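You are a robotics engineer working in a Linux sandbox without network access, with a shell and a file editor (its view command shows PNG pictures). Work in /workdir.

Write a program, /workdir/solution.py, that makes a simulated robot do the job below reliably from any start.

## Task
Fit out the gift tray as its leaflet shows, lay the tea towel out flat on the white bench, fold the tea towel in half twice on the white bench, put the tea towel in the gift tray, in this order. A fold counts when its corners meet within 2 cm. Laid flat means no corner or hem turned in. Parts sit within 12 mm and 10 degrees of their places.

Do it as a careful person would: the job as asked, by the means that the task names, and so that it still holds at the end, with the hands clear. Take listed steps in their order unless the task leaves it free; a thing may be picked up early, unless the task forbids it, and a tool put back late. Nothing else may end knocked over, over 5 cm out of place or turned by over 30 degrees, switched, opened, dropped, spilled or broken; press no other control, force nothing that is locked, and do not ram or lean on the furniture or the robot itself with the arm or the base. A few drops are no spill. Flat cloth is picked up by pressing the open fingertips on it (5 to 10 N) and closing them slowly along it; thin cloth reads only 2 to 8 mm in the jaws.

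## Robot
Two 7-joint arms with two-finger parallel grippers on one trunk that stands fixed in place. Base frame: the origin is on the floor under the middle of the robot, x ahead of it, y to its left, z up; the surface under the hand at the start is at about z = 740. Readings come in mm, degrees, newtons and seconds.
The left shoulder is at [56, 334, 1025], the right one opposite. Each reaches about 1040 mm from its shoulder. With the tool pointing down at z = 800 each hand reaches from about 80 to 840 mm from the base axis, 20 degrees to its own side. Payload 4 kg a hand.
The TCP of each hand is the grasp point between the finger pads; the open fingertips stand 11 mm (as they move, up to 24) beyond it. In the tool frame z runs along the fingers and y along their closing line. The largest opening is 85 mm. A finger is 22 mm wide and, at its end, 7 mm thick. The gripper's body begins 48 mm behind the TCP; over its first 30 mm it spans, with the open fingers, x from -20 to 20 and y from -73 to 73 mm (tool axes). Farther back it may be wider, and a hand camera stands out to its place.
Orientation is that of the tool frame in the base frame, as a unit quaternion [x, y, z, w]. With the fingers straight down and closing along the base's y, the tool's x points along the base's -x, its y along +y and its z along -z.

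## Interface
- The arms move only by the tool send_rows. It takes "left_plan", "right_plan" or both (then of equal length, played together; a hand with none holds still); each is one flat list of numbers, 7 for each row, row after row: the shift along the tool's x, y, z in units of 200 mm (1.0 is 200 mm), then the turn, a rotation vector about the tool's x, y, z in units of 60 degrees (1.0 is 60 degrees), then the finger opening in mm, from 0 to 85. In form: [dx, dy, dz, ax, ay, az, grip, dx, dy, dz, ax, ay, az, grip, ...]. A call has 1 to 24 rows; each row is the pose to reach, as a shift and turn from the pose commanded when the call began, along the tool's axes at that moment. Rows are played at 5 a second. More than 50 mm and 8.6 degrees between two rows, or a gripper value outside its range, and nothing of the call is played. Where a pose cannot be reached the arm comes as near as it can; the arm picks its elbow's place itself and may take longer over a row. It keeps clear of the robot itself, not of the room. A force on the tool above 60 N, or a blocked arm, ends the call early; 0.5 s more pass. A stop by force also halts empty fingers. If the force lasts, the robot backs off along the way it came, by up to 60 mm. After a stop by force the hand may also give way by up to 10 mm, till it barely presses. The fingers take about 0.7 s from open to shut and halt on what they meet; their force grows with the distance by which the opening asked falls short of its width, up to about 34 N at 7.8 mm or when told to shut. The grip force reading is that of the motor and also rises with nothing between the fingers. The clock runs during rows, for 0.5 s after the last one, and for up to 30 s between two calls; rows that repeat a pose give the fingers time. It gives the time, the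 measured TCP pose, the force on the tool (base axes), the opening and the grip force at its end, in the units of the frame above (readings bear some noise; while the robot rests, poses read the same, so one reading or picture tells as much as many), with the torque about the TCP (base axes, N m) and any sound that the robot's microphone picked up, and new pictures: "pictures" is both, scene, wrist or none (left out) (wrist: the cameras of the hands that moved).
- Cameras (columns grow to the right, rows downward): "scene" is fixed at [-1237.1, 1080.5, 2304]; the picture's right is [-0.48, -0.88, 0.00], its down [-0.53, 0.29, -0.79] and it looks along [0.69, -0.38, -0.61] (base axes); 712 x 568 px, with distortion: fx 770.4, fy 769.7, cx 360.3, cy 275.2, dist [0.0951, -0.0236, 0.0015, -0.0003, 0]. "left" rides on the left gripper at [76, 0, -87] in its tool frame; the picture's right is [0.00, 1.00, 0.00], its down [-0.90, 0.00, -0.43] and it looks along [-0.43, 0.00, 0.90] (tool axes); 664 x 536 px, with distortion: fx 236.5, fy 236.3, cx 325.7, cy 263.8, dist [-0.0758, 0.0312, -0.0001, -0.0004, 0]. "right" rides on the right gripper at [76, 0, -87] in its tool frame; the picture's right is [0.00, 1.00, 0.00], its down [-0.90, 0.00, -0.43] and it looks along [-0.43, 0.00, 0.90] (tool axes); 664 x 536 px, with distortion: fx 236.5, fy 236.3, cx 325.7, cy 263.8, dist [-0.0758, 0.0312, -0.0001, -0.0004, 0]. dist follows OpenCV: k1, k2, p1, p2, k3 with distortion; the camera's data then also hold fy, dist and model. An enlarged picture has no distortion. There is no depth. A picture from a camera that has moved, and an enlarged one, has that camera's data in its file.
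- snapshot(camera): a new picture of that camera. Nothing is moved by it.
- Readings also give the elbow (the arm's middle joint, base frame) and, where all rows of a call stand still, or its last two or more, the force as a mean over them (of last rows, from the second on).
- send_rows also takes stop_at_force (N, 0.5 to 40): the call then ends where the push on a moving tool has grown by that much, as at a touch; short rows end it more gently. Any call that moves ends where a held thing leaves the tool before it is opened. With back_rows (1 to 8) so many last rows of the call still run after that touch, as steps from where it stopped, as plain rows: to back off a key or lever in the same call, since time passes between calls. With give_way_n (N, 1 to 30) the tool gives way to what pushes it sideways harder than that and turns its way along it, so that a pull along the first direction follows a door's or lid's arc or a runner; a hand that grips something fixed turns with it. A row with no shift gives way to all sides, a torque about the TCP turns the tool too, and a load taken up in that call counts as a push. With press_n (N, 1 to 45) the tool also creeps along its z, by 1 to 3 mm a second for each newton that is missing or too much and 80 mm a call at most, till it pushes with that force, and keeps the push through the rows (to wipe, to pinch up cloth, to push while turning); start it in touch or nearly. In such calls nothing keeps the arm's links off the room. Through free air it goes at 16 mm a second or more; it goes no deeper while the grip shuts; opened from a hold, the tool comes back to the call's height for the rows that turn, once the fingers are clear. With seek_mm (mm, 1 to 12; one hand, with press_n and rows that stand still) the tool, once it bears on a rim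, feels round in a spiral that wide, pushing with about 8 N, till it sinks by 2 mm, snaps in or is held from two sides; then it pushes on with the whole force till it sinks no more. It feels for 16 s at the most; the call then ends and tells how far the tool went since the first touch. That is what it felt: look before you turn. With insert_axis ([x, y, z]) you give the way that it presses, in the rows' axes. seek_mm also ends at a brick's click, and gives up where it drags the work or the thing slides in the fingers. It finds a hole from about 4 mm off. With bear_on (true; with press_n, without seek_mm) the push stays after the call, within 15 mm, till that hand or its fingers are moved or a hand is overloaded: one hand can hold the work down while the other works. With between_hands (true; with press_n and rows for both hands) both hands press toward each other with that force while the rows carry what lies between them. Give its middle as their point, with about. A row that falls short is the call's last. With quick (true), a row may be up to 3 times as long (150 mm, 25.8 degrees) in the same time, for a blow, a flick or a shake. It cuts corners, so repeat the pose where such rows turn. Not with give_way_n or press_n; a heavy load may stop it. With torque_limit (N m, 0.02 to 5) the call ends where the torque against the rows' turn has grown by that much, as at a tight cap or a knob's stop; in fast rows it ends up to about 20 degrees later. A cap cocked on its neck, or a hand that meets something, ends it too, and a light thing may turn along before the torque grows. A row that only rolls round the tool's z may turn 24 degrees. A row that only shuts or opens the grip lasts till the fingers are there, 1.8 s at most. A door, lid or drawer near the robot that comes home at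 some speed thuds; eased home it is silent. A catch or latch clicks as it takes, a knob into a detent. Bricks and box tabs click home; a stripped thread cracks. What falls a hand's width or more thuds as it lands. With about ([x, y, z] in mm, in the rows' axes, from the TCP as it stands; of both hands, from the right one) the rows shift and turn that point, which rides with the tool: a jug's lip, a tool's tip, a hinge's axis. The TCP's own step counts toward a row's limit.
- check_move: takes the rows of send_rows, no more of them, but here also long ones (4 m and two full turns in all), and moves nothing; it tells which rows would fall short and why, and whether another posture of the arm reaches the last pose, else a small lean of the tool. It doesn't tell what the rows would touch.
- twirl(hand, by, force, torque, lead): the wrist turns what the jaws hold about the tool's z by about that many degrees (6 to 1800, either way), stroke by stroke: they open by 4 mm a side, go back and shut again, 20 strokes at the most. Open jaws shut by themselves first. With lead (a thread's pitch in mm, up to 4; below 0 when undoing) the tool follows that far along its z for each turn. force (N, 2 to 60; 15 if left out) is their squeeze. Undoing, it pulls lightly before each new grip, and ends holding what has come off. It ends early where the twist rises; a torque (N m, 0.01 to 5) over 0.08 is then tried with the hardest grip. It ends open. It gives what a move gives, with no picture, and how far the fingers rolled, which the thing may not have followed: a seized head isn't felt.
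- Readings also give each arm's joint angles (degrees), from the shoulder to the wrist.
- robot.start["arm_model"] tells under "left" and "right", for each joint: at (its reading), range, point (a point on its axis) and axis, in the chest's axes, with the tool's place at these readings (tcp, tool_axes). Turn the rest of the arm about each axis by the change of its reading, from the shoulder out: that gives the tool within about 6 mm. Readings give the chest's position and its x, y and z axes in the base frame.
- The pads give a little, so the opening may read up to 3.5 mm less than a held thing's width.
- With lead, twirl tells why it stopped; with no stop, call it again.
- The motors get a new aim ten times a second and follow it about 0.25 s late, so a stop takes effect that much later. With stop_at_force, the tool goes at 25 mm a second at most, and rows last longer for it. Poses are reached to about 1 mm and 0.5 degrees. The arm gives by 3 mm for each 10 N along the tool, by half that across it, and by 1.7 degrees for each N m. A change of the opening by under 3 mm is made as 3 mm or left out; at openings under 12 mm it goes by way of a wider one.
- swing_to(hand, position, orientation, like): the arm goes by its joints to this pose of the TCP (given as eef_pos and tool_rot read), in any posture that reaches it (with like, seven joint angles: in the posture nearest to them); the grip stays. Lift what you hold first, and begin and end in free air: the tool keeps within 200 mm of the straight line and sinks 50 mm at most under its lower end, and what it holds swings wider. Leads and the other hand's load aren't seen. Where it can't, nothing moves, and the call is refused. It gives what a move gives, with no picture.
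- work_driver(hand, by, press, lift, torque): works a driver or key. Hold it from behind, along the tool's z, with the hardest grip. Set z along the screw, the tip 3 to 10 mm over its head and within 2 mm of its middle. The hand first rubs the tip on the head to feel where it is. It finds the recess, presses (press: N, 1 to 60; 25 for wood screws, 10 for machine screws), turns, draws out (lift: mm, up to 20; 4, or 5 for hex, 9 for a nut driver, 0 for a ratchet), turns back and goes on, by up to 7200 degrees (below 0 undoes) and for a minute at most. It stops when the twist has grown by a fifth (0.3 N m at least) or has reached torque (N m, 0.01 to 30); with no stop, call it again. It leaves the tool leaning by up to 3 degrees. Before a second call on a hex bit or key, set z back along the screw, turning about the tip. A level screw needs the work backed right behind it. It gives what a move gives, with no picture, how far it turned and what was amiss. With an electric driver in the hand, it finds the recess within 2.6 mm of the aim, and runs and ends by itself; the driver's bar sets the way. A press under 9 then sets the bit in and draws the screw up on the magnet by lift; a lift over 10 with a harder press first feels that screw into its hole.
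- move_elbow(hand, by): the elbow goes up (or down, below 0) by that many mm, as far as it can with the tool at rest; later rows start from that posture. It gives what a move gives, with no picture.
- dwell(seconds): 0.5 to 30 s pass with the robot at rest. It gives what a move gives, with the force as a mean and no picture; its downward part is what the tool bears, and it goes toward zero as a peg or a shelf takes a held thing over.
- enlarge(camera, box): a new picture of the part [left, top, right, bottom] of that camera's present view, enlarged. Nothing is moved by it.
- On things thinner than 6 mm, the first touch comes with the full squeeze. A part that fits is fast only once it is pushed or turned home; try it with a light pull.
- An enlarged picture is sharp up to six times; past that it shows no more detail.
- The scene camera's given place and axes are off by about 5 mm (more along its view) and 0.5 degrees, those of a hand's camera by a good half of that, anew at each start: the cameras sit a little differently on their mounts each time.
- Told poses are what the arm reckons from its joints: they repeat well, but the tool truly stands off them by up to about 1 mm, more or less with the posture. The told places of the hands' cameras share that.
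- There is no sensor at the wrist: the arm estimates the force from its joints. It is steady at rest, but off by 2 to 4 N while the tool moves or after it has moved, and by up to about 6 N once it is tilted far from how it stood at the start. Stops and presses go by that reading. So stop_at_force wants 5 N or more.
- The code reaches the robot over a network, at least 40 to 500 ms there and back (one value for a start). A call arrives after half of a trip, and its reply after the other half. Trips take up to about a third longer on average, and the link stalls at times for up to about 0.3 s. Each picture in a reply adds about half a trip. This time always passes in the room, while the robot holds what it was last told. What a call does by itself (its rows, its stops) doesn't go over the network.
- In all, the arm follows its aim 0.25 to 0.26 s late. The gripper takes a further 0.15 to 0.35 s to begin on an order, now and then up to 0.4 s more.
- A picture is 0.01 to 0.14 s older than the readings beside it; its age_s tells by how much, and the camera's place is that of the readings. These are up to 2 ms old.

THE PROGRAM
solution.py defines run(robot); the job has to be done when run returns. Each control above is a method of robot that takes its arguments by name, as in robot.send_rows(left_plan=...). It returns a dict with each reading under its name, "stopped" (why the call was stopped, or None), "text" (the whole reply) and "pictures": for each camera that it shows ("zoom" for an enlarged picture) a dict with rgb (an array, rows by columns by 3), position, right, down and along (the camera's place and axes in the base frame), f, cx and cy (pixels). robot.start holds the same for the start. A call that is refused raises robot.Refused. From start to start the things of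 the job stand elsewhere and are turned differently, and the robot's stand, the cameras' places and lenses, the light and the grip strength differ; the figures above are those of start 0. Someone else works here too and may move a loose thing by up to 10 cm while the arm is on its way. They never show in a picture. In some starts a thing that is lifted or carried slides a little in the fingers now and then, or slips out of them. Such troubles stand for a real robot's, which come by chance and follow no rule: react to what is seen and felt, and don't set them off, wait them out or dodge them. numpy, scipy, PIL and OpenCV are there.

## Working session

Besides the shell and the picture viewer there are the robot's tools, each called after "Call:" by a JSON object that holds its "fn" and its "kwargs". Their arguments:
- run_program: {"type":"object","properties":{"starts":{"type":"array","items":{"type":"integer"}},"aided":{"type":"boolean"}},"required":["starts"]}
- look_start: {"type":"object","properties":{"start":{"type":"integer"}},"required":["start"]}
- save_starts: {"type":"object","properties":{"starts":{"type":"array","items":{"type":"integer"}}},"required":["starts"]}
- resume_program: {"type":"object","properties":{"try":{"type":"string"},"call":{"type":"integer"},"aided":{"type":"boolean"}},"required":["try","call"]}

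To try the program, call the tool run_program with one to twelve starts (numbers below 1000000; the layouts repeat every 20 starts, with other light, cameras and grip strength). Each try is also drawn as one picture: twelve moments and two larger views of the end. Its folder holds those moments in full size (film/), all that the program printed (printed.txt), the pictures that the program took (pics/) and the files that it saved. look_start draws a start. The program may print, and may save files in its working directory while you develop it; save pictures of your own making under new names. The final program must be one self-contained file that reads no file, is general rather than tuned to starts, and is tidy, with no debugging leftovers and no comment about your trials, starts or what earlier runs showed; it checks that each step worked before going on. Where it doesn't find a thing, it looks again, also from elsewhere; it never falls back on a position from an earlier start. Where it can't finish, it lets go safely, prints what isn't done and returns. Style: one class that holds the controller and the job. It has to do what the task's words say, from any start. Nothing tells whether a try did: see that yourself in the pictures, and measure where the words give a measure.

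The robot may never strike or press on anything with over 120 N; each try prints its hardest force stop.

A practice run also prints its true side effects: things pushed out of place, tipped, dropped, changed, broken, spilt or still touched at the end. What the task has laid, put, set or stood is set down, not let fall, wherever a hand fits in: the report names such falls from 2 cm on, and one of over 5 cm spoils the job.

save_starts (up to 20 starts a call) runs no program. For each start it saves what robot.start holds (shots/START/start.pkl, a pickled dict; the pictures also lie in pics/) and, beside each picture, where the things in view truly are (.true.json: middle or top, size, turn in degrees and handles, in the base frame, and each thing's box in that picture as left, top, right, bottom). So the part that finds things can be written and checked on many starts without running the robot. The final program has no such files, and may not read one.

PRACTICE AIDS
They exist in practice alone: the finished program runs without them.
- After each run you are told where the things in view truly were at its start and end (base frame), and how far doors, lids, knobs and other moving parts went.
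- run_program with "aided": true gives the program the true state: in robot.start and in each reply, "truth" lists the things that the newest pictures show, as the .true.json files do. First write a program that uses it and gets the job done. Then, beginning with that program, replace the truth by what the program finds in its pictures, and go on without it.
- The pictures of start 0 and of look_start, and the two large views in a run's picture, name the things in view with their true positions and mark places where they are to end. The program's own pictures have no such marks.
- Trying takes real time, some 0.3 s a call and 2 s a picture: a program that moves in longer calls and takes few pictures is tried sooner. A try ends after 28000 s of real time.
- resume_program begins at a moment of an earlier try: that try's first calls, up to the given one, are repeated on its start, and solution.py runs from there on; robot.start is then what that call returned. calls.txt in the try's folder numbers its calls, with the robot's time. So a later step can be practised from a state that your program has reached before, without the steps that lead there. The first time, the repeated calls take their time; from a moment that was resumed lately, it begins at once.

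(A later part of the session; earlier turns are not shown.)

Call:
{"fn": "run_program", "kwargs": {"starts": [0,1,2,3,6,8,9,13,14,17,18,19], "aided": true}}

```text
start 0: the program ran to its end; ended at 694 s after 296 calls; force stops 0; side effects: pressed on wallx- with the arm or base; picture: runs/048_start0/film.png
truly, at the start (base frame, mm): purple card divider middle [435.0, 565.0, 767.0], turned -90.0 degrees; pink notelet box middle [294.0, 671.0, 767.0], turned 38.0 degrees; blue seal box middle [546.0, 678.0, 767.0], turned -105.0 degrees; yellow peg box middle [435.0, 655.0, 767.0], turned 71.0 degrees; tea towel middle [421.0, 298.0, 757.0], its own corners [[379.0, 374.0, 741.0], [311.0, 245.0, 741.0], [547.0, 250.0, 741.0], [455.0, 422.0, 741.0]], 27% lying open; white bench top [630.0, 230.0, 740.0], turned -90.0 degrees; gift tray top [430.0, -112.0, 744.0], turned -90.0 degrees; gift tray middle [430.0, -80.0, 755.0], turned -90.0 degrees; gift set leaflet middle [752.0, 215.0, 873.0], turned -77.0 degrees; gift parts board middle [435.0, 610.0, 748.0], turned -90.0 degrees
truly, at the end (base frame, mm): purple card divider middle [450.0, -23.0, 765.0], turned -95.0 degrees; pink notelet box middle [526.0, 1.0, 765.0], turned 85.0 degrees; blue seal box middle [431.0, 13.0, 765.0], turned -94.0 degrees; yellow peg box middle [360.0, 19.0, 765.0], turned 86.0 degrees; tea towel middle [446.0, 306.0, 756.0], its own corners [[363.0, 357.0, 742.0], [518.0, 170.0, 756.0], [486.0, 398.0, 743.0], [372.0, 338.0, 755.0]], 24% lying open; white bench top [630.0, 230.0, 740.0], turned -90.0 degrees; gift tray top [441.0, -125.0, 744.0], turned -96.0 degrees; gift parts board middle [435.0, 610.0, 748.0], turned -90.0 degrees; gift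 set leaflet middle [752.0, 215.0, 873.0], turned -77.0 degrees; gift tray middle [444.0, -93.0, 755.0], turned -96.0 degrees

start 1: the program ran to its end; ended at 1184 s after 528 calls; force stops 1, the hardest at 60 N; side effects: none; picture: runs/048_start1/film.png
truly, at the start (base frame, mm): purple card divider middle [385.0, 515.0, 767.0], turned -90.0 degrees; pink notelet box middle [223.0, 636.0, 766.0], turned 0.0 degrees; blue seal box middle [555.0, 630.0, 766.0], turned -89.0 degrees; yellow peg box middle [328.0, 617.0, 767.0], turned 101.0 degrees; tea towel middle [463.0, 239.0, 758.0], its own corners [[431.0, 316.0, 741.0], [356.0, 193.0, 741.0], [577.0, 201.0, 764.0], [492.0, 347.0, 741.0]], 26% lying open; white bench top [580.0, 180.0, 740.0], turned -90.0 degrees; gift tray top [380.0, -162.0, 744.0], turned -90.0 degrees; gift set leaflet middle [674.0, 243.0, 873.0], turned -102.0 degrees; gift tray middle [380.0, -130.0, 755.0], turned -90.0 degrees; gift parts board middle [385.0, 560.0, 748.0], turned -90.0 degrees
truly, at the end (base frame, mm): purple card divider middle [405.0, -59.0, 765.0], turned -95.0 degrees; pink notelet box middle [484.0, -29.0, 765.0], turned 85.0 degrees; blue seal box middle [426.0, 438.0, 777.0], turned -168.0 degrees; yellow peg box middle [326.0, 617.0, 767.0], turned 101.0 degrees; tea towel middle [501.0, 113.0, 759.0], its own corners [[566.0, 120.0, 777.0], [550.0, -86.0, 766.0], [493.0, 1.0, 776.0], [474.0, 331.0, 744.0]], 32% lying open; white bench top [580.0, 180.0, 740.0], turned -90.0 degrees; gift tray top [397.0, -161.0, 744.0], turned -95.0 degrees; gift set leaflet middle [676.0, 240.0, 873.0], turned -101.0 degrees; gift parts board middle [385.0, 560.0, 748.0], turned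 -90.0 degrees

start 2: the program ran to its end; ended at 528 s after 258 calls; force stops 0; side effects: none; picture: runs/048_start2/film.png
truly, at the start (base frame, mm): purple card divider middle [387.0, 601.0, 767.0], turned -92.0 degrees; pink notelet box middle [252.0, 705.0, 767.0], turned -6.0 degrees; blue seal box middle [545.0, 705.0, 767.0], turned 108.0 degrees; yellow peg box middle [338.0, 694.0, 767.0], turned -23.0 degrees; tea towel middle [399.0, 358.0, 757.0], its own corners [[361.0, 432.0, 741.0], [284.0, 304.0, 741.0], [514.0, 323.0, 741.0], [405.0, 467.0, 741.0]], 27% lying open; white bench top [580.0, 280.0, 740.0], turned -90.0 degrees; gift tray top [380.0, -62.0, 744.0], turned -90.0 degrees; gift tray middle [380.0, -30.0, 755.0], turned -90.0 degrees; gift parts board middle [389.0, 646.0, 748.0], turned -92.0 degrees
truly, at the end (base frame, mm): purple card divider middle [379.0, 40.0, 765.0], turned -90.0 degrees; pink notelet box middle [455.0, 74.0, 765.0], turned -90.0 degrees; blue seal box middle [361.0, 74.0, 765.0], turned 90.0 degrees; yellow peg box middle [286.0, 75.0, 765.0], turned -90.0 degrees; tea towel middle [440.0, -73.0, 771.0], its own corners [[565.0, 82.0, 755.0], [496.0, -128.0, 748.0], [340.0, -150.0, 775.0], [442.0, -146.0, 770.0]], 26% lying open; white bench top [580.0, 280.0, 740.0], turned -90.0 degrees; gift tray top [379.0, -62.0, 744.0], turned -90.0 degrees; gift set leaflet middle [657.0, 279.0, 873.0], turned -89.0 degrees; gift tray middle [379.0, -30.0, 755.0], turned -90.0 degrees

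start 3: the program ran to its end; ended at 691 s after 317 calls; force stops 0; side effects: none; picture: runs/048_start3/film.png
truly, at the start (base frame, mm): purple card divider middle [390.0, 653.0, 767.0], turned -90.0 degrees; pink notelet box middle [252.0, 717.0, 767.0], turned -72.0 degrees; blue seal box middle [549.0, 777.0, 766.0], turned 9.0 degrees; yellow peg box middle [455.0, 711.0, 767.0], turned -50.0 degrees; tea towel middle [476.0, 426.0, 760.0], its own corners [[461.0, 511.0, 741.0], [356.0, 417.0, 741.0], [591.0, 390.0, 754.0], [513.0, 546.0, 756.0]], 27% lying open; white bench top [580.0, 330.0, 740.0], turned -90.0 degrees; gift tray top [380.0, -12.0, 744.0], turned -90.0 degrees; gift tray middle [380.0, 20.0, 755.0], turned -90.0 degrees; gift set leaflet middle [683.0, 383.0, 873.0], turned -98.0 degrees; gift parts board middle [390.0, 698.0, 748.0], turned -90.0 degrees
truly, at the end (base frame, mm): purple card divider middle [382.0, 90.0, 765.0], turned -90.0 degrees; pink notelet box middle [458.0, 123.0, 765.0], turned -90.0 degrees; blue seal box middle [364.0, 125.0, 765.0], turned 90.0 degrees; yellow peg box middle [292.0, 125.0, 765.0], turned -90.0 degrees; tea towel middle [401.0, 414.0, 763.0], its own corners [[361.0, 471.0, 759.0], [352.0, 386.0, 741.0], [403.0, 425.0, 741.0], [363.0, 375.0, 743.0]], 15% lying open; white bench top [580.0, 330.0, 740.0], turned -90.0 degrees; gift tray top [381.0, -12.0, 744.0], turned -90.0 degrees; gift parts board middle [390.0, 698.0, 748.0], turned -90.0 degrees; gift set leaflet middle [683.0, 383.0, 873.0], turned -98.0 degrees; gift tray middle [382.0, 20.0, 755.0], turned -90.0 degrees

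start 6: the program ran to its end; ended at 660 s after 314 calls; force stops 0; side effects: none; picture: runs/048_start6/film.png
truly, at the start (base frame, mm): purple card divider middle [385.0, 515.0, 767.0], turned -90.0 degrees; pink notelet box middle [256.0, 636.0, 766.0], turned 66.0 degrees; blue seal box middle [500.0, 592.0, 767.0], turned -90.0 degrees; yellow peg box middle [397.0, 592.0, 767.0], turned -90.0 degrees; tea towel middle [479.0, 261.0, 760.0], its own corners [[459.0, 340.0, 741.0], [364.0, 233.0, 741.0], [579.0, 192.0, 757.0], [516.0, 361.0, 741.0]], 24% lying open; white bench top [580.0, 180.0, 740.0], turned -90.0 degrees; gift tray top [380.0, -162.0, 744.0], turned -90.0 degrees; gift tray middle [380.0, -130.0, 755.0], turned -90.0 degrees; gift set leaflet middle [681.0, 163.0, 873.0], turned -74.0 degrees; gift parts board middle [385.0, 560.0, 748.0], turned -90.0 degrees
truly, at the end (base frame, mm): purple card divider middle [380.0, -58.0, 765.0], turned -90.0 degrees; pink notelet box middle [456.0, -24.0, 765.0], turned 90.0 degrees; blue seal box middle [362.0, -24.0, 765.0], turned -92.0 degrees; yellow peg box middle [288.0, -24.0, 765.0], turned -90.0 degrees; tea towel middle [385.0, 295.0, 745.0], its own corners [[506.0, 85.0, 741.0], [519.0, 467.0, 741.0], [217.0, 500.0, 755.0], [289.0, 82.0, 741.0]], 82% lying open; white bench top [580.0, 180.0, 740.0], turned -90.0 degrees; gift tray top [380.0, -160.0, 744.0], turned -90.0 degrees; gift tray middle [380.0, -129.0, 755.0], turned -90.0 degrees; gift set leaflet middle [686.0, 162.0, 873.0], turned -76.0 degrees

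start 8: the program ran to its end; ended at 1231 s after 539 calls; force stops 0; side effects: gt towel is still touched; picture: runs/048_start8/film.png
truly, at the start (base frame, mm): purple card divider middle [433.0, 514.0, 767.0], turned -84.0 degrees; pink notelet box middle [326.0, 581.0, 767.0], turned -84.0 degrees; blue seal box middle [523.0, 626.0, 767.0], turned 170.0 degrees; yellow peg box middle [437.0, 592.0, 767.0], turned -84.0 degrees; tea towel middle [479.0, 272.0, 762.0], its own corners [[464.0, 355.0, 741.0], [371.0, 254.0, 741.0], [587.0, 214.0, 750.0], [538.0, 391.0, 741.0]], 29% lying open; white bench top [630.0, 180.0, 740.0], turned -90.0 degrees; gift tray top [430.0, -162.0, 744.0], turned -90.0 degrees; gift set leaflet middle [681.0, 237.0, 873.0], turned -87.0 degrees; gift tray middle [430.0, -130.0, 755.0], turned -90.0 degrees; gift parts board middle [428.0, 559.0, 748.0], turned -84.0 degrees
truly, at the end (base frame, mm): purple card divider middle [430.0, -59.0, 765.0], turned -90.0 degrees; pink notelet box middle [506.0, -24.0, 765.0], turned -90.0 degrees; blue seal box middle [413.0, -25.0, 765.0], turned 90.0 degrees; yellow peg box middle [341.0, -24.0, 765.0], turned -90.0 degrees; tea towel middle [383.0, 256.0, 747.0], its own corners [[458.0, 472.0, 744.0], [476.0, 45.0, 748.0], [301.0, 33.0, 741.0], [328.0, 467.0, 741.0]], 66% lying open; white bench top [630.0, 180.0, 740.0], turned -90.0 degrees; gift tray top [430.0, -161.0, 744.0], turned -90.0 degrees; gift parts board middle [428.0, 559.0, 748.0], turned -84.0 degrees; gift tray middle [430.0, -129.0, 755.0], turned -90.0 degrees; gift set leaflet middle [695.0, 235.0, 873.0], turned -89.0 degrees

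start 9: the program ran to its end; ended at 642 s after 290 calls; force stops 0; side effects: none; picture: runs/048_start9/film.png
truly, at the start (base frame, mm): purple card divider middle [387.0, 651.0, 767.0], turned -92.0 degrees; pink notelet box middle [267.0, 740.0, 767.0], turned 8.0 degrees; blue seal box middle [505.0, 750.0, 767.0], turned -120.0 degrees; yellow peg box middle [366.0, 705.0, 767.0], turned -166.0 degrees; tea towel middle [412.0, 384.0, 754.0], its own corners [[371.0, 464.0, 741.0], [300.0, 344.0, 741.0], [546.0, 329.0, 741.0], [460.0, 511.0, 745.0]], 31% lying open; white bench top [580.0, 330.0, 740.0], turned -90.0 degrees; gift tray top [380.0, -12.0, 744.0], turned -90.0 degrees; gift tray middle [380.0, 20.0, 755.0], turned -90.0 degrees; gift set leaflet middle [658.0, 377.0, 873.0], turned -98.0 degrees; gift parts board middle [388.0, 696.0, 748.0], turned -92.0 degrees
truly, at the end (base frame, mm): purple card divider middle [381.0, 90.0, 765.0], turned -90.0 degrees; pink notelet box middle [457.0, 125.0, 765.0], turned 89.0 degrees; blue seal box middle [363.0, 125.0, 765.0], turned -91.0 degrees; yellow peg box middle [290.0, 125.0, 765.0], turned -92.0 degrees; tea towel middle [370.0, 387.0, 743.0], its own corners [[226.0, 168.0, 747.0], [214.0, 599.0, 741.0], [487.0, 606.0, 741.0], [475.0, 195.0, 759.0]], 89% lying open; white bench top [580.0, 330.0, 740.0], turned -90.0 degrees; gift tray top [380.0, -12.0, 744.0], turned -90.0 degrees; gift set leaflet middle [658.0, 377.0, 873.0], turned -98.0 degrees; gift parts board middle [388.0, 696.0, 748.0], turned -92.0 degrees

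start 13: the program ran to its end; ended at 1122 s after 554 calls; force stops 0; side effects: none; picture: runs/048_start13/film.png
truly, at the start (base frame, mm): purple card divider middle [431.0, 511.0, 767.0], turned -95.0 degrees; pink notelet box middle [330.0, 603.0, 767.0], turned 56.0 degrees; blue seal box middle [547.0, 563.0, 767.0], turned -74.0 degrees; yellow peg box middle [449.0, 586.0, 767.0], turned -95.0 degrees; tea towel middle [495.0, 286.0, 757.0], its own corners [[460.0, 358.0, 741.0], [380.0, 245.0, 741.0], [616.0, 236.0, 741.0], [542.0, 409.0, 742.0]], 30% lying open; white bench top [630.0, 180.0, 740.0], turned -90.0 degrees; gift tray top [430.0, -162.0, 744.0], turned -90.0 degrees; gift tray middle [430.0, -130.0, 755.0], turned -90.0 degrees; gift set leaflet middle [750.0, 177.0, 873.0], turned -82.0 degrees; gift parts board middle [435.0, 555.0, 748.0], turned -95.0 degrees
truly, at the end (base frame, mm): purple card divider middle [430.0, -59.0, 765.0], turned -90.0 degrees; pink notelet box middle [508.0, -25.0, 765.0], turned 90.0 degrees; blue seal box middle [414.0, -26.0, 765.0], turned -89.0 degrees; yellow peg box middle [339.0, -26.0, 765.0], turned -90.0 degrees; tea towel middle [524.0, -50.0, 777.0], its own corners [[499.0, 188.0, 753.0], [530.0, -150.0, 749.0], [538.0, -268.0, 774.0], [551.0, -68.0, 783.0]], 27% lying open; white bench top [630.0, 180.0, 740.0], turned -90.0 degrees; gift tray top [431.0, -162.0, 744.0], turned -90.0 degrees; gift parts board middle [435.0, 555.0, 748.0], turned -95.0 degrees; gift set leaflet middle [750.0, 177.0, 873.0], turned -82.0 degrees

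start 14: the program ran to its end; ended at 1017 s after 436 calls; force stops 0; side effects: none; picture: runs/048_start14/film.png
truly, at the start (base frame, mm): purple card divider middle [395.0, 527.0, 767.0], turned -89.0 degrees; pink notelet box middle [271.0, 624.0, 767.0], turned -123.0 degrees; blue seal box middle [509.0, 607.0, 767.0], turned -89.0 degrees; yellow peg box middle [419.0, 606.0, 767.0], turned -112.0 degrees; tea towel middle [472.0, 266.0, 755.0], its own corners [[438.0, 342.0, 741.0], [365.0, 222.0, 741.0], [595.0, 228.0, 752.0], [508.0, 380.0, 741.0]], 30% lying open; white bench top [580.0, 180.0, 740.0], turned -90.0 degrees; gift tray top [380.0, -162.0, 744.0], turned -90.0 degrees; gift tray middle [380.0, -130.0, 755.0], turned -90.0 degrees; gift set leaflet middle [685.0, 143.0, 873.0], turned -95.0 degrees; gift parts board middle [394.0, 572.0, 748.0], turned -89.0 degrees
truly, at the end (base frame, mm): purple card divider middle [448.0, -47.0, 765.0], turned -101.0 degrees; pink notelet box middle [521.0, -26.0, 765.0], turned -99.0 degrees; blue seal box middle [428.0, -8.0, 765.0], turned -101.0 degrees; yellow peg box middle [357.0, 7.0, 765.0], turned -101.0 degrees; tea towel middle [371.0, 280.0, 742.0], its own corners [[517.0, 58.0, 741.0], [496.0, 481.0, 741.0], [224.0, 504.0, 749.0], [213.0, 71.0, 741.0]], 94% lying open; white bench top [580.0, 180.0, 740.0], turned -90.0 degrees; gift tray top [429.0, -147.0, 744.0], turned -101.0 degrees; gift tray middle [435.0, -116.0, 755.0], turned -101.0 degrees; gift set leaflet middle [714.0, 148.0, 873.0], turned -88.0 degrees

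start 17: the program ran to its end; ended at 354 s after 188 calls; force stops 0; side effects: none; picture: runs/048_start17/film.png
truly, at the start (base frame, mm): purple card divider middle [453.0, 518.0, 767.0], turned -89.0 degrees; pink notelet box middle [305.0, 628.0, 767.0], turned 0.0 degrees; blue seal box middle [602.0, 574.0, 767.0], turned -113.0 degrees; yellow peg box middle [472.0, 568.0, 767.0], turned 9.0 degrees; tea towel middle [457.0, 187.0, 758.0], its own corners [[418.0, 261.0, 741.0], [351.0, 130.0, 741.0], [570.0, 156.0, 742.0], [472.0, 316.0, 745.0]], 27% lying open; white bench top [630.0, 180.0, 740.0], turned -90.0 degrees; gift tray top [430.0, -162.0, 744.0], turned -90.0 degrees; gift tray middle [430.0, -130.0, 755.0], turned -90.0 degrees; gift set leaflet middle [746.0, 218.0, 873.0], turned -104.0 degrees; gift parts board middle [452.0, 563.0, 748.0], turned -89.0 degrees
truly, at the end (base frame, mm): purple card divider middle [431.0, -59.0, 765.0], turned -90.0 degrees; pink notelet box middle [507.0, -25.0, 765.0], turned 90.0 degrees; blue seal box middle [414.0, -26.0, 765.0], turned -89.0 degrees; yellow peg box middle [339.0, -24.0, 765.0], turned 90.0 degrees; tea towel middle [418.0, 284.0, 741.0], its own corners [[572.0, 501.0, 742.0], [580.0, 70.0, 741.0], [269.0, 65.0, 742.0], [260.0, 500.0, 741.0]], 99% lying open; white bench top [630.0, 180.0, 740.0], turned -90.0 degrees; gift tray top [431.0, -161.0, 744.0], turned -90.0 degrees; gift tray middle [431.0, -130.0, 755.0], turned -90.0 degrees; gift set leaflet middle [746.0, 218.0, 873.0], turned -104.0 degrees

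start 18: the program ran to its end; ended at 876 s after 474 calls; force stops 0; side effects: none; picture: runs/048_start18/film.png
truly, at the start (base frame, mm): purple card divider middle [420.0, 527.0, 767.0], turned -82.0 degrees; pink notelet box middle [310.0, 588.0, 767.0], turned -82.0 degrees; blue seal box middle [545.0, 638.0, 767.0], turned -62.0 degrees; yellow peg box middle [427.0, 628.0, 767.0], turned -170.0 degrees; tea towel middle [391.0, 265.0, 758.0], its own corners [[370.0, 344.0, 741.0], [276.0, 230.0, 741.0], [494.0, 195.0, 741.0], [436.0, 368.0, 741.0]], 27% lying open; white bench top [580.0, 180.0, 740.0], turned -90.0 degrees; gift tray top [380.0, -162.0, 744.0], turned -90.0 degrees; gift set leaflet middle [662.0, 79.0, 873.0], turned -91.0 degrees; gift tray middle [380.0, -130.0, 755.0], turned -90.0 degrees; gift parts board middle [414.0, 571.0, 748.0], turned -82.0 degrees
truly, at the end (base frame, mm): purple card divider middle [404.0, -19.0, 765.0], turned -80.0 degrees; pink notelet box middle [462.0, 27.0, 765.0], turned -80.0 degrees; blue seal box middle [369.0, 9.0, 765.0], turned -80.0 degrees; yellow peg box middle [300.0, -2.0, 765.0], turned -80.0 degrees; tea towel middle [509.0, 36.0, 772.0], its own corners [[501.0, 266.0, 741.0], [514.0, -24.0, 756.0], [537.0, -198.0, 745.0], [556.0, 50.0, 741.0]], 28% lying open; white bench top [580.0, 180.0, 740.0], turned -90.0 degrees; gift tray top [421.0, -120.0, 744.0], turned -80.0 degrees; gift set leaflet middle [662.0, 79.0, 873.0], turned -91.0 degrees; gift parts board middle [414.0, 571.0, 748.0], turned -82.0 degrees

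start 19: the program ran to its end; ended at 534 s after 270 calls; force stops 0; side effects: none; picture: runs/048_start19/film.png
truly, at the start (base frame, mm): purple card divider middle [397.0, 614.0, 767.0], turned -94.0 degrees; pink notelet box middle [293.0, 722.0, 767.0], turned -170.0 degrees; blue seal box middle [536.0, 697.0, 767.0], turned 68.0 degrees; yellow peg box middle [415.0, 690.0, 767.0], turned -94.0 degrees; tea towel middle [412.0, 359.0, 759.0], its own corners [[363.0, 431.0, 741.0], [307.0, 296.0, 741.0], [541.0, 321.0, 741.0], [429.0, 489.0, 744.0]], 27% lying open; white bench top [580.0, 280.0, 740.0], turned -90.0 degrees; gift tray top [380.0, -62.0, 744.0], turned -90.0 degrees; gift tray middle [380.0, -30.0, 755.0], turned -90.0 degrees; gift set leaflet middle [677.0, 318.0, 873.0], turned -89.0 degrees; gift parts board middle [401.0, 659.0, 748.0], turned -94.0 degrees
truly, at the end (base frame, mm): purple card divider middle [381.0, 39.0, 765.0], turned -90.0 degrees; pink notelet box middle [458.0, 73.0, 765.0], turned -90.0 degrees; blue seal box middle [363.0, 73.0, 765.0], turned 89.0 degrees; yellow peg box middle [291.0, 74.0, 765.0], turned -90.0 degrees; tea towel middle [483.0, -26.0, 765.0], its own corners [[436.0, 47.0, 778.0], [517.0, 31.0, 752.0], [556.0, 139.0, 754.0], [366.0, -117.0, 764.0]], 21% lying open; white bench top [580.0, 280.0, 740.0], turned -90.0 degrees; gift tray top [381.0, -63.0, 744.0], turned -90.0 degrees; gift tray middle [381.0, -31.0, 755.0], turned -90.0 degrees; gift set leaflet middle [677.0, 318.0, 873.0], turned -89.0 degrees
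```

```bash
cd /workdir; for k in 17 0 2 3 9 19; do echo "=== $k"; sed -n '/^END/,$p' runs/048_start$k/log.txt | cut -c1-230; done
```

```text
=== 17
END t 197.5 -90.0 ('div', '[0,71,10]', 0) ('pink', '[76,105,10]', 0) ('blue', '[-17,104,10]', 0) ('yellow', '[-92,106,10]', 0)
bench 232.05619922286064 6.934210288191281 486.0 shut 4
#105 t205 look [204,252] a37 [] | 0.27 [[185,254,1],[118,123,1],[337,149,2],[239,309,5]] [147,187,77,220,184,221]
#107   pinch l [228,272] y124 w10.4 f14
#114 t227 hang True l[25,14,-16,42,7,83,51] [-145,-417,-366,19] x1 [[-20,48,-141],[35,-13,-417],[-35,-66,-368],[13,10,22]]
#120   grab r[-6,48,-16,121,-115,64,175] w2.0 len 417
#128 t255 hang True r[38,13,6,44,-3,82,56] [-364,3,-271,-482] x2 [[23,-36,-361],[-4,-22,4],[44,82,-270],[-82,7,-481]]
#134   grab l[-38,97,-71,136,11,-33,92] w2.0 len 482
      diagonal 514.6109758938042 [1.  1.  0.7 0.2 0.7 1.1 0.9 1.  1.3]
       [[331,372,148],[300,-3,323],[302,197,79],[300,556,321]] [415,432,254,316,190,560]
#150 t291 look [229,456] a0 ['368/60', '140/288'] | 0.57 [[193,393,1],[25,17,28],[246,208,7],[-14,539,-20]] [412,422,254,292,192,525]
      top stripe 368 slope 62
#152   pinch l [160,370] y151 w4.5 f5
#162   LAY +1 A gap press span 381 shake x2 [3 2] [[-14,249,-263],[-2,-178,-290]] -> [[-7,245,-264],[0,-183,-290]]
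       press [True, True]
      [board [452 566 748] y-88 t0]
#171 t332 look [311,428] a2 ['429/2', '427/1'] | 0.99 [[339,494,2],[347,63,1],[36,58,2],[27,493,1]] [431,435,312,311,530,536]
#171 !! out of reach
#176 t338 look [311,428] a1 ['429/3', '427/1'] | 0.99 [[339,494,2],[347,63,1],[36,58,2],[27,493,1]] [431,435,312,311,530,536]
#176 !! out of reach
#181 t344 look [313,428] a1 ['429/1', '427/1'] | 0.99 [[339,494,2],[347,63,1],[36,58,2],[27,493,1]] [431,435,312,311,530,536]
#181 !! out of reach
#186 t350 look [311,428] a1 ['429/2', '427/1'] | 0.99 [[339,494,2],[347,63,1],[36,58,2],[27,493,1]] [431,435,312,311,530,536]
#186 !! out of reach
=== 0
END t 202.9 -90.0 ('div', '[0,71,10]', 0) ('pink', '[76,105,10]', 0) ('blue', '[-17,105,10]', 0) ('yellow', '[-92,105,10]', 0)
bench 231.15502286270907 56.975327274978284 484.00000000000006 shut 0
#97 t212 look [252,212] a-7 [] | 0.27 [[147,317,1],[79,188,1],[315,193,1],[223,365,1]] [145,195,89,236,208,228]
#99   pinch l [210,327] y127 w6.1 f18
#106 t242 hang True l[25,14,-16,43,6,83,52] [-164,-444,-383,21] x2 [[46,-17,-163],[-36,-71,-447],[30,-32,-392],[6,3,21]]
   #108 stopped: in row 2 (right hand): the arm was blocked (upper arm on something outside)
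#113   grab r[14,52,24,132,-112,98,174] w2.3 len 452
#121 t281 hang True r[63,14,48,45,-20,84,64] [-358,7,-244,-460] z [[-1,29,-359],[-5,-27,7],[-53,16,-244],[13,63,-460]]
#127   grab l[19,56,29,123,-117,100,165] w1.7 len 462
      diagonal 515.9394826609773 [-0.3 -0.2 -0.1 -0.   0.   0.2  0.7  0.5  0.6  1.1  1.2  2.2]
       [[276,359,153],[297,-18,326],[296,174,102],[301,548,318]] [416,431,252,295,192,567]
#147 t329 look [205,461] a0 ['290/138'] | 0.48 [[144,388,2],[25,13,33],[225,197,1],[51,518,7]] [394,365,159,273,207,506]
      top stripe 290 slope 126
#149   pinch l [188,214] y217 w2.7 f9
#153 t348 look [132,459] a0 ['170/258', '112/316'] | 0.38 [[147,385,3],[25,13,33],[76,230,21],[49,513,8]] [392,284,161,223,171,501]
#155   pinch l [113,361] y152 w2.7 f6
#166   LAY +1 A gap air span 367 shake x2 [3 2] [[-79,140,-203],[13,40,-139]] -> [[-74,136,-204],[57,-2,-140]]
#174 t398 look [238,411] a1 ['255/173', '125/303'] | 0.38 [[343,474,1],[311,60,6],[220,210,1],[91,429,16]] [415,254,256,175,291,429]
#176   pinch l [126,421] y217 w4.0 f34
#183 t427 hang True l[18,14,-27,43,12,83,49] [-205,-454,-379,-8] x2 [[-3,-99,-204],[-52,17,-456],[-24,-55,-380],[7,9,-7]]
   #186 stopped: in row 1 (right hand): the arm was blocked (upper arm on something outside)
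   #189 stopped: in row 2 (right hand): the arm was blocked (upper arm on something outside)
#191   grab r[121,-43,107,119,-30,27,102] w0.0 len 396
#191 !! missed
#200 t466 look [159,184] a42 ['100/328'] | 0.17 [[190,242,2],[166,111,3],[161,198,2],[153,273,35]] [133,82,58,87,52,165]
#202   pinch l [169,145] y144 w5.7 f7
#209 t496 hang True l[19,15,-26,42,11,83,50] [-389,-26,-25,-355] x2 [[-42,1,-388],[4,-20,-26],[7,14,-25],[33,43,-355]]
   #211 stopped: in row 1 (right hand): the arm was blocked (upper arm on something outside)
   #214 stopped: in row 3 (right hand): the arm was blocked (upper arm on something outside)
#216   grab r[123,-44,108,121,-37,24,109] w0.0 len 389
#216 !! missed
#225 t533 look [187,132] a-16 [] | 0.14 [[158,223,1],[182,253,34],[144,271,41],[221,269,1]] [50,86,78,42,64,53]
#227   pinch l [169,261] y128 w4.4 f34
#234 t558 hang True l[19,15,-26,42,11,83,50] [-317,6,12,-235] x1 [[-2,-3,-322],[-3,-5,7],[-10,27,13],[-46,-20,-233]]
#240   grab r[148,-42,129,124,-113,40,171] w2.1 len 319
      [div [460 -35 786] y-100 t9]
      [pink [539 -18 798] y81 t9]
      [blue [449   1 783] y-100 t9]
      [yellow [376  14 771] y80 t9]
      [div [450 -23 765] y-95 t0]
      [pink [526   1 765] y85 t0]
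      [blue [431  13 765] y-94 t0]
      [yellow [360  19 765] y86 t0]
      [tray [444 -93 755] y-96 t0]
#249 t585 hang True r[174,-27,89,44,53,92,35] [-11,-377,-492,-224] x2 [[-2,-8,-11],[13,-18,-376],[14,31,-491],[-77,21,-224]]
#255   grab l[-42,109,-87,117,-44,-17,152] w2.1 len 490
   #256 short left [526.  94. 987.] for [ 470.  210. 1174.] [-24.  30. -33. 109. -56.  40. 114.]
   #256 short right [ 512.  -34. 1314.] for [ 470.  -90. 1174.] [175. -30.  90.  46.  51. 100.  36.]
   #257 short left [ 526.  174. 1000.] for [ 531.  569. 1074.] [-25.  26. -26. 102. -40.  53. 104.]
   #257 short right [ 514.  -25. 1295.] for [ 528.  102. 1073.] [175. -32.  88.  49.  53.  99.  32.]
      diagonal 397.62218180236806 [0.4 0.9 0.2 1.  1.1 1.3 2.1 2.1 2.9]
       [[286,-101,551],[291,-58,182],[295,135,208],[222,-33,332]] [371,221,238,195,417,166]
   #267 short left [527. 216. 977.] for [276. 490. 824.] [-27.  27. -23. 102. -37.  54. 105.]
   #267 short right [ 514.  -39. 1316.] for [276.  92. 824.] [175. -28.  98.  45.  43.  98.  38.]
#267 !! the tea towel was lost on the way
   #269 short left [520. 226. 987.] for [401. 387. 794.] [-26.  23. -21. 104. -36.  53. 100.]
   #269 short right [ 514.  -39. 1314.] for [401. 157. 794.] [175. -28.  95.  45.  46.  99.  36.]
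   #270 short left [ 520.  226. 1001.] for [ 520.  226. 1077.] [-26.  22. -21. 102. -35.  55.  98.]
   #270 short right [ 514.  -39. 1316.] for [ 514.  -39. 1404.] [175. -28.  96.  45.  46.  99.  37.]
#273 t625 look [145,174] a0 ['127/301'] | 0.23 [[233,-222,17],[287,6,1],[324,194,1],[205,16,1]] [235,214,241,191,427,82]
#275   pinch l [239,34] y161 w2.1 f6
   #278 stopped: in row 15 (right hand): the arm was blocked (upper arm on something outside)
#282 t657 hang False l[22,14,-21,43,9,83,50] [-298,-467,-335,-31] x2 [[72,0,-295],[-22,-50,-470],[-6,-80,-339],[18,13,-32]]
   #285 stopped: in row 4 (right hand): the arm was blocked
   #288 stopped: in row 2 (right hand): the arm was blocked (upper arm on something outside)
#290   grab r[112,-41,99,136,-55,1,117] w0.0 len 442
#290 !! missed
=== 2
END t 233.9 -90.0 ('div', '[0,70,10]', 0) ('pink', '[76,104,10]', 0) ('blue', '[-18,104,10]', 0) ('yellow', '[-93,105,10]', 0)
bench 181.4832547702867 105.63596117226088 466.0 shut 4
#118 t242 look [247,209] a-6 [] | 0.27 [[179,326,1],[102,198,1],[332,217,1],[223,361,1]] [149,180,56,230,187,203]
#120   pinch l [227,324] y128 w11.6 f19
#127 t266 hang True l[6,19,-57,42,29,86,42] [-142,-287,-259,-21] x1 [[18,19,-144],[32,0,-293],[-19,-4,-270],[37,5,-4]]
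#133   grab r[-9,30,-22,118,-110,54,153] w2.0 len 293
#141 t294 hang True r[29,13,-9,43,4,83,53] [-401,-19,-189,-467] z [[-16,-10,-401],[21,-1,-19],[36,70,-186],[-62,45,-467]]
#147   grab l[-47,99,-77,134,-4,-24,106] w2.9 len 469
      diagonal 518.490254962792 [-0.4  1.1  1.1  0.8  0.3  1.2 -0.3  0.5  0.9  1.1  1. ]
       [[299,370,91],[298,0,282],[265,154,159],[300,543,328]] [417,425,293,200,228,545]
#165 t335 look [208,457] a0 ['402/26'] | 0.55 [[225,402,3],[28,28,1],[163,171,1],[3,518,-59]] [422,386,258,196,239,494]
      top stripe 402 slope 61
#167   pinch l [193,378] y152 w2.9 f6
#176   LAY +1 A flat air span 394 shake z [3 2] [[-8,202,-267],[23,-225,-201]] -> [[-11,209,-267],[-36,-217,-219]]
#184 t376 look [273,434] a1 ['411/17', '167/261'] | 0.83 [[338,464,1],[352,51,1],[79,18,3],[64,438,1]] [413,420,275,274,515,482]
#186   pinch l [83,421] y181 w2.3 f20 r [92,71] y181 w3.2 f7
#194   LAY -1 A flat press span 355 shake z [0 1] [[9,206,-265],[14,-222,-266]] -> [[10,204,-267],[18,-225,-265]]
       press [True, True]
#203 t422 look [272,431] a1 ['426/2', '409/19'] | 0.85 [[284,452,2],[281,21,1],[24,36,1],[12,436,1]] [431,400,272,257,490,494]
#205   pinch l [269,411] y181 w4.0 f6 r [265,64] y176 w7.5 f12
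   #207 stopped: in row 2 (right hand): the held thing left the tool
#221   LAY +1 A gap air span 415 shake x2 [1 2] [[19,127,-349],[12,95,-348]] -> [[17,135,-348],[17,104,-349]]
#228 t466 look [331,164] a-5 ['112/316'] | 0.24 [[343,471,7],[137,393,16],[197,399,9],[52,523,12]] [220,190,295,60,162,155]
#230   pinch l [305,464] y252 w4.0 f6
   #234 stopped: in row 18 (right hand): the arm was blocked (upper arm on something outside)
#234 !! lost
#242 !! the tea towel isn't on the bench
#249 !! the tea towel isn't on the bench
#256 !! the tea towel isn't on the bench
=== 3
END t 193.5 -90.0 ('div', '[0,70,10]', 0) ('pink', '[76,103,10]', 0) ('blue', '[-18,105,10]', 0) ('yellow', '[-90,105,10]', 0)
bench 182.92560374356714 155.07059923768838 474.0 shut 0
#103 t202 look [221,213] a-8 ['102/326'] | 0.27 [[278,355,1],[173,261,1],[408,234,14],[330,390,16]] [140,174,64,236,178,203]
#105   pinch l [310,357] y291 w4.1 f38
   #107 short left [ 431.  281. 1221.] for [ 518.    9. 1368.] [ 35.  19.  35.  55.  -1. 117. -67.]
#111 t220 hang False l[33,19,35,53,-1,117,-66] [-112,-416,-324,-23] x1 [[58,52,-112],[-40,-20,-416],[-45,19,-325],[26,-9,-23]]
   #113 stopped: in row 1 (right hand): the arm was blocked (upper arm on something outside)
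#118   grab r[76,67,27,114,5,-81,-25] w3.6 len 384
#126 t261 hang True r[72,18,69,45,147,-87,-110] [-334,-14,-46,-358] x2 [[-45,8,-338],[-8,-48,-13],[-30,-1,-64],[6,64,-360]]
#132   grab l[-4,36,-3,124,-107,71,162] w2.0 len 363
      diagonal 435.132022969995 [-0.9 -0.8  0.4 -0.1 -0.1  0.1 -0.1 -0.1 -0.2 -0.3 -0.2  0.5  0.6  2. ]
       [[306,275,81],[292,-54,313],[273,33,262],[303,447,337]] [403,421,308,103,303,502]
#153 t300 look [237,397] a-27 ['317/111'] | 0.44 [[244,321,2],[21,-14,27],[39,62,1],[61,461,23]] [404,400,231,83,330,477]
      top stripe 317 slope 52
#155   pinch l [209,302] y145 w2.8 f9
#165   LAY +1 A gap press span 344 shake z [3 2] [[-19,96,-256],[4,-181,-48]] -> [[-20,94,-255],[4,-178,-47]]
       press [True, True]
   #172 short right [516. 233. 899.] for [ 420. -340. 1024.] [  52.   74.   44.    2.  135. -102. -140.]
#174 t347 look [296,406] a14 ['377/51', '298/130'] | 0.69 [[330,466,1],[321,36,2],[285,58,1],[32,365,7]] [430,397,314,42,410,437]
#176   pinch l [64,338] y203 w2.8 f7
   #178 short left [ 446.  233. 1249.] for [ 518.    9. 1368.] [ 26.  12.   3.  58.  13. 108.  -2.]
#182 t369 hang False l[26,11,3,57,13,107,-1] [-243,-466,-367,-23] z [[-8,22,-247],[0,-39,-462],[-1,41,-370],[-13,12,-24]]
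#188   grab r[47,64,-4,118,16,-81,4] w2.0 len 410
#196 t405 hang True r[65,15,55,45,155,-85,-113] [-261,-27,-224,-388] z [[-8,-39,-260],[-39,-54,-25],[-15,40,-223],[-39,64,-387]]
#202   grab l[5,40,10,133,-110,84,170] w1.3 len 392
      diagonal 441.40671495975363 [-0.5 -0.8 -0.3 -0.7 -0.5 -1.  -1.1 -0.2  0.6  0.8  1.7]
       [[313,243,131],[264,-47,303],[306,130,105],[299,469,342]] [341,413,309,269,116,519]
#221 t448 look [208,414] a0 ['275/153'] | 0.52 [[210,278,2],[-8,-15,19],[226,154,4],[-11,455,-43]] [366,386,287,290,125,475]
      top stripe 275 slope 48
#223   pinch l [172,265] y136 w2.8 f7
#232   LAY +1 A gap air span 285 shake z [3 2] [[-11,150,-266],[-2,-88,-227]] -> [[-11,149,-266],[1,-90,-227]]
#240 t495 look [300,365] a5 ['334/94', '240/188'] | 0.74 [[335,435,1],[319,48,1],[142,144,4],[22,389,1]] [387,272,316,201,349,452]
#242   pinch l [69,388] y275 w2.8 f6 r [98,65] y275 w0.0 f31
#242 !! hem missed
   #244 stopped: in row 3 (right hand): the held thing left the tool
#250 t529 look [221,201] a24 ['149/279', '112/316'] | 0.26 [[157,296,8],[313,165,1],[91,256,1],[168,293,44]] [203,95,37,239,77,198]
#252   pinch l [282,186] y211 w2.8 f8
   #255 stopped: in row 17 (right hand): the arm was blocked (upper arm on something outside)
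#259 t558 hang False l[18,15,-29,42,13,84,49] [-376,-9,-274,-479] x2 [[39,-47,-377],[0,-22,-9],[-7,19,-276],[42,-10,-483]]
   #261 stopped: in row 2 (right hand): the arm was blocked (upper arm on something outside)
   #263 stopped: in row 2 (right hand): the arm was blocked (upper arm on something outside)
#265   grab r[114,-24,109,126,138,-23,-82] w0.0 len 417
#265 !! missed
   #267 stopped: in row 2 (right hand): the arm was blocked (upper arm on something outside)
   #271 stopped: in row 2 (right hand): the arm was blocked (upper arm on something outside)
#273 t582 look [255,166] a-25 [] | 0.22 [[137,201,1],[182,243,12],[165,247,7],[297,174,1]] [62,150,162,18,54,134]
#275   pinch l [264,197] y203 w4.1 f8
   #278 stopped: in row 2 (right hand): the arm was blocked (upper arm on something outside)
#282 t609 hang False l[20,14,-24,43,9,83,50] [-196,-417,-345,0] x2 [[5,80,-197],[20,-53,-418],[4,-23,-346],[-4,-20,0]]
   #284 stopped: in row 2 (right hand): the arm was blocked (upper arm on something outside)
   #286 stopped: in row 2 (right hand): the arm was blocked (upper arm on something outside)
#288   grab r[118,-25,110,126,135,-21,-75] w0.0 len 415
#288 !! missed
   #290 stopped: in row 2 (right hand): the arm was blocked (upper arm on something outside)
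#296 t635 look [182,149] a44 [] | 0.16 [[80,259,10],[202,214,1],[138,228,1],[191,247,32]] [130,64,113,65,66,46]
#298   pinch l [125,244] y229 w6.0 f16
   #302 stopped: in row 17 (right hand): the arm was blocked
#306 t669 hang False l[23,14,-19,43,8,83,51] [-33,-275,-344,-32] z [[44,-8,-28],[-11,0,-276],[20,-72,-345],[-17,-9,-32]]
   #308 stopped: in row 2 (right hand): the arm was blocked
   #310 stopped: in row 2 (right hand): the arm was blocked (upper arm on something outside)
#312   grab r[114,-22,109,126,131,-25,-73] w0.0 len 403
#312 !! missed
=== 9
END t 205.6 -90.0 ('div', '[1,70,10]', 0) ('pink', '[77,105,10]', 0) ('blue', '[-17,105,10]', 0) ('yellow', '[-90,105,10]', 0)
bench 183.26088059595355 156.44884835376922 466.0 shut 4
#100 t214 look [248,223] a-2 [] | 0.31 [[187,307,1],[116,187,1],[362,172,1],[276,354,5]] [139,201,100,246,221,231]
#102   pinch l [258,321] y292 w4.0 f6
   #104 short left [ 430.  278. 1223.] for [ 514.    9. 1368.] [ 35.  19.  35.  55.  -1. 118. -67.]
#108 t234 hang False l[33,19,35,53,-1,117,-66] [-186,-459,-408,-11] x1 [[-17,-3,-187],[-56,-59,-459],[-15,-26,-409],[21,18,-11]]
   #110 stopped: in row 1 (right hand): the arm was blocked (upper arm on something outside)
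   #112 short right [386. 157. 863.] for [381. 223. 840.] [  10.   86.  -68.  133.  175.   81. -106.]
#114   grab r[10,86,-67,133,175,80,-106] w0.0 len 384
#114 !! missed
   #118 stopped: in row 13 (right hand): the arm was blocked (upper arm on something outside)
#123 t269 look [149,244] a-34 [] | 0.2 [[252,135,14],[191,68,1],[234,98,1],[377,159,23]] [91,157,127,52,43,208]
#125   pinch l [209,71] y244 w5.6 f8
   #126 stopped: in row 7 (left hand): the held thing left the tool
#126 !! the tea towel was lost on the way
#131 t287 look [271,159] a40 [] | 0.21 [[239,144,3],[163,65,1],[231,90,1],[372,148,17]] [109,153,133,72,54,225]
#133   pinch l [169,58] y71 w4.0 f42
   #136 stopped: in row 7 (right hand): the arm was blocked (upper arm on something outside)
#140 t312 hang False l[15,15,-34,43,15,83,48] [-216,-3,-226,-267] x1 [[-55,70,-218],[2,0,-4],[-31,-36,-232],[18,91,-267]]
   #142 stopped: in row 4 (right hand): the arm was blocked (upper arm on something outside)
#146   grab r[-17,42,-59,112,47,-26,-1] w1.6 len 275
#155 t347 hang True r[68,15,57,46,155,-85,-113] [-229,-458,-361,3] z [[46,63,-229],[-68,27,-458],[28,-50,-361],[-3,-10,3]]
#161   grab l[-41,94,-74,136,6,-29,93] w2.0 len 459
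      diagonal 513.4700707183624 [1.  1.  1.5 1.5 0.9 1.4 1.1 0.9 1.  2.5 3.3 4. ]
       [[279,178,118],[308,534,310],[297,364,166],[298,-5,316]] [405,399,270,223,192,540]
#180 t396 look [186,462] a0 ['243/185', '134/294'] | 0.45 [[203,202,1],[0,505,1],[164,401,1],[25,26,22]] [364,400,251,194,202,480]
      top stripe 243 slope 60
#182   pinch l [133,377] y152 w2.8 f8
#190   LAY +1 A gap air span 365 shake x2 [1 0] [[-17,204,-258],[12,-212,-242]] -> [[-23,201,-258],[18,-215,-242]]
#198 t446 look [308,429] a2 ['434/12', '414/17'] | 0.96 [[47,23,9],[28,450,1],[332,464,1],[319,52,1]] [427,412,273,304,525,493]
#200   pinch l [54,447] y279 w2.8 f7 r [84,47] y274 w2.4 f42
#209   LAY -1 B flat press span 402 shake z [2 3] [[-7,200,-272],[-17,-214,-236]] -> [[-7,199,-273],[-16,-215,-235]]
       press [True, True]
#218 t499 look [277,435] a-4 ['421/14', '333/95'] | 0.88 [[10,25,10],[31,451,1],[313,448,1],[254,29,1]] [426,423,244,282,520,477]
   #220 short left [455. 517. 915.] for [478. 568. 772.] [-37.  28. -18.  97.  11.  59.  17.]
   #220 short right [442.  32. 903.] for [453. 219. 772.] [  78.   83.  117.   84.   95. -117. -175.]
#220   pinch l [270,360] y178 w46.4 f0 r [258,-124] y175 w46.4 f0
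#220 !! hem missed
#228 t519 look [277,435] a-4 ['421/14', '323/105'] | 0.88 [[10,25,10],[31,451,1],[313,448,1],[254,29,1]] [426,423,244,282,520,477]
   #229 short left [456. 522. 909.] for [478. 568. 772.] [-37.  29. -18.  97.  11.  58.  17.]
   #229 short right [440.  35. 899.] for [453. 219. 772.] [  78.   83.  117.   83.   95. -118. -176.]
#229   pinch l [271,365] y178 w46.4 f0 r [256,-122] y175 w46.0 f0
#229 !! hem missed
#237 t536 look [277,435] a-4 ['421/15', '326/102'] | 0.88 [[10,25,10],[31,451,1],[313,448,1],[254,29,1]] [426,423,244,282,520,477]
#239   pinch l [277,429] y268 w2.8 f9 r [250,48] y263 w4.0 f42
#248   LAY +1 B gap air span 394 shake x2 [1 0] [[-1,190,-268],[-18,-237,-236]] -> [[-3,191,-268],[-16,-238,-236]]
#256 t584 look [276,435] a0 ['430/4'] | 0.89 [[42,11,7],[30,442,1],[303,449,1],[291,38,19]] [431,411,250,273,509,481]
   #257 short left [265. 529. 892.] for [235. 565. 772.] [-47.  12.  -5. 126.   3.  44.  38.]
   #257 short right [287.  71. 885.] for [241. 206. 772.] [  99.   85.  119.   99.  100. -118. -176.]
#257   pinch l [81,372] y182 w46.4 f0 r [103,-85] y181 w46.0 f0
#257 !! hem missed
   #261 short right [287.  70. 897.] for [ 420. -340. 1024.] [  99.   84.  119.   98.  102. -118. -176.]
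   #263 short right [287.  69. 913.] for [ 420. -340. 1024.] [  99.   81.  119.   97.  104. -118. -175.]
#265 t599 look [275,435] a1 ['432/5'] | 0.89 [[42,11,7],[30,442,1],[303,449,1],[291,38,19]] [431,411,250,273,509,481]
   #267 short left [ 380.  413. 1072.] for [235. 565. 772.] [-27.  10. -15.  92.   2.  87.  11.]
   #267 short right [286.  71. 912.] for [241. 204. 772.] [ 100.   81.  119.   97.  103. -117. -176.]
#267   pinch l [193,255] y180 w46.0 f0 r [102,-85] y181 w46.4 f0
#267 !! hem missed
#275 t615 look [276,436] a1 ['430/4'] | 0.89 [[42,11,7],[30,442,1],[303,449,1],[291,38,19]] [431,411,250,273,509,481]
   #276 short left [268. 530. 892.] for [235. 565. 772.] [-46.  12.  -4. 126.   2.  43.  39.]
   #276 short right [287.  66. 888.] for [241. 206. 772.] [ 100.   85.  119.  100.  101. -117. -175.]
#276   pinch l [83,372] y181 w46.0 f0 r [103,-90] y181 w46.4 f0
#276 !! hem missed
   #280 short right [287.  66. 902.] for [ 420. -340. 1024.] [  99.   83.  120.   99.  103. -118. -175.]
   #282 short right [287.  66. 913.] for [ 420. -340. 1024.] [  99.   82.  120.   98.  104. -118. -175.]
#284 t631 look [275,435] a1 ['430/4'] | 0.89 [[42,11,7],[30,442,1],[303,449,1],[291,38,19]] [431,411,250,273,509,481]
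   #286 short left [ 386.  406. 1082.] for [252. 584. 772.] [-24.  10. -13.  90.   2.  89.   4.]
   #286 short right [286.  70. 910.] for [260. 188. 772.] [ 100.   82.  119.   98.  103. -118. -172.]
#286   pinch l [200,248] y186 w46.0 f0 r [102,-85] y184 w46.4 f0
#286 !! hem missed
=== 19
END t 192.4 -90.0 ('div', '[0,70,10]', 0) ('pink', '[77,104,10]', 0) ('blue', '[-18,104,10]', 0) ('yellow', '[-90,105,10]', 0)
bench 183.19979509939202 105.27260360015862 478.0 shut 0
#101 t201 look [252,211] a0 [] | 0.27 [[179,325,1],[123,190,1],[357,215,1],[245,383,4]] [146,201,87,235,209,228]
#103   pinch l [231,344] y126 w3.2 f4
#110 t230 hang True l[18,15,-27,42,12,83,49] [-214,-467,-416,-20] x1 [[3,-13,-209],[6,-69,-470],[16,-45,-417],[10,-48,-24]]
   #112 stopped: in row 4 (right hand): the arm was blocked (upper arm on something outside)
#116   grab r[10,55,16,126,-114,92,175] w2.0 len 473
#124 t258 hang True r[58,14,39,44,-16,84,62] [-332,11,-238,-440] x2 [[-23,-27,-333],[-11,-27,12],[-50,15,-236],[49,27,-441]]
#130   grab l[-8,52,-16,115,-112,63,172] w1.6 len 443
      diagonal 515.6971812926558 [0.9 1.  2.  1.3 1.6 0.7 1.2 1.3 0.8 1.6 1.2 1.5 2.  3.3]
       [[274,337,168],[296,-26,333],[299,157,109],[301,534,310]] [400,427,244,289,191,561]
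#151 t299 look [204,458] a0 ['293/135'] | 0.47 [[149,374,4],[24,15,39],[221,191,5],[33,519,2]] [381,378,185,266,196,505]
      top stripe 293 slope 126
#153   pinch l [186,208] y215 w3.2 f4
#157 t317 look [136,480] a0 ['108/320'] | 0.37 [[151,373,5],[24,15,39],[39,210,6],[29,513,1]] [381,303,185,198,197,499]
#159   pinch l [117,351] y145 w2.9 f6
#170   LAY +1 A gap air span 357 shake x2 [3 2] [[-82,135,-215],[2,37,-138]] -> [[-54,121,-230],[51,-12,-134]]
#178 t363 look [233,401] a2 ['255/173'] | 0.39 [[340,462,1],[336,56,8],[216,202,1],[93,425,1]] [406,254,249,189,288,441]
#180   pinch l [125,427] y236 w11.2 f28
   #184 stopped: in row 18 (right hand): the arm was blocked
#188 t392 hang False l[33,13,-2,43,0,82,54] [-247,-472,-391,-9] x2 [[-27,-47,-249],[-60,37,-474],[-3,-25,-391],[9,7,-9]]
   #190 stopped: in row 2 (right hand): the arm was blocked (upper arm on something outside)
   #193 stopped: in row 2 (right hand): the arm was blocked (upper arm on something outside)
#195   grab r[114,-31,104,127,-36,18,95] w0.0 len 414
#195 !! missed
#204 t422 look [137,199] a12 [] | 0.16 [[203,181,20],[210,172,1],[208,200,4],[159,281,37]] [22,100,110,28,25,125]
#206   pinch l [217,192] y127 w4.3 f18
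#213 t448 hang True l[31,13,-6,43,2,83,53] [27,-115,-11,-200] z [[-18,2,27],[-65,-42,-117],[-5,11,-12],[-78,51,-201]]
#219   grab r[145,-14,119,127,-117,42,147] w2.0 len 212
   #220 stopped: in row 14 (left hand): the arm was blocked
   #223 short right [ 472.  -59. 1206.] for [ 518.   -9. 1368.] [176. -38.  92.  52.  44. 110.  32.]
#227 t469 hang False r[176,-37,92,52,43,109,31] [-233,-428,-421,-31] x1 [[42,-17,-231],[47,-3,-428],[6,44,-422],[-20,4,-31]]
#233   grab l[36,67,24,120,-139,99,166] w2.3 len 369
   #235 short left [513. -22. 887.] for [ 470.  210. 1174.] [  38.   52.   35.  124. -122.   86.  157.]
   #235 short right [ 472.  -63. 1204.] for [ 470.  -90. 1174.] [175. -40.  86.  53.  48. 112.  29.]
   #237 short left [511.  16. 900.] for [ 483.  498. 1074.] [  36.   47.   40.  124. -112.   83.  153.]
   #237 short right [ 474.  -57. 1200.] for [ 481.  150. 1073.] [175. -35.  99.  54.  38. 106.  34.]
      diagonal 367.0427039464224 [-0.4 -0.4 -1.6 -0.9 -0.2 -0.1  0.6 -0.5  0.1  0.7  3.2]
       [[348,-178,294],[351,-106,3],[329,-28,76],[261,-162,450]] [299,403,179,109,265,459]
   #252 short left [515.  48. 870.] for [229. 509. 823.] [  33.   51.   41.  123. -109.   84.  155.]
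   #252 short right [ 468.  -65. 1239.] for [228. 140. 824.] [175. -33.  98.  48.  38. 110.  34.]
#252 !! the tea towel was lost on the way
   #254 short left [508.  68. 884.] for [353. 435. 794.] [  35.   46.   45.  127. -107.   80.  151.]
   #254 short right [ 467.  -64. 1240.] for [353. 205. 794.] [175. -33.  98.  48.  37. 110.  33.]
   #255 short left [507.  67. 900.] for [508.  68. 974.] [  36.   43.   46.  126. -105.   78.  149.]
   #255 short right [ 468.  -64. 1243.] for [ 467.  -64. 1330.] [175. -33.  98.  48.  37. 110.  33.]
#261 !! the tea towel isn't on the bench
#268 !! the tea towel isn't on the bench
```

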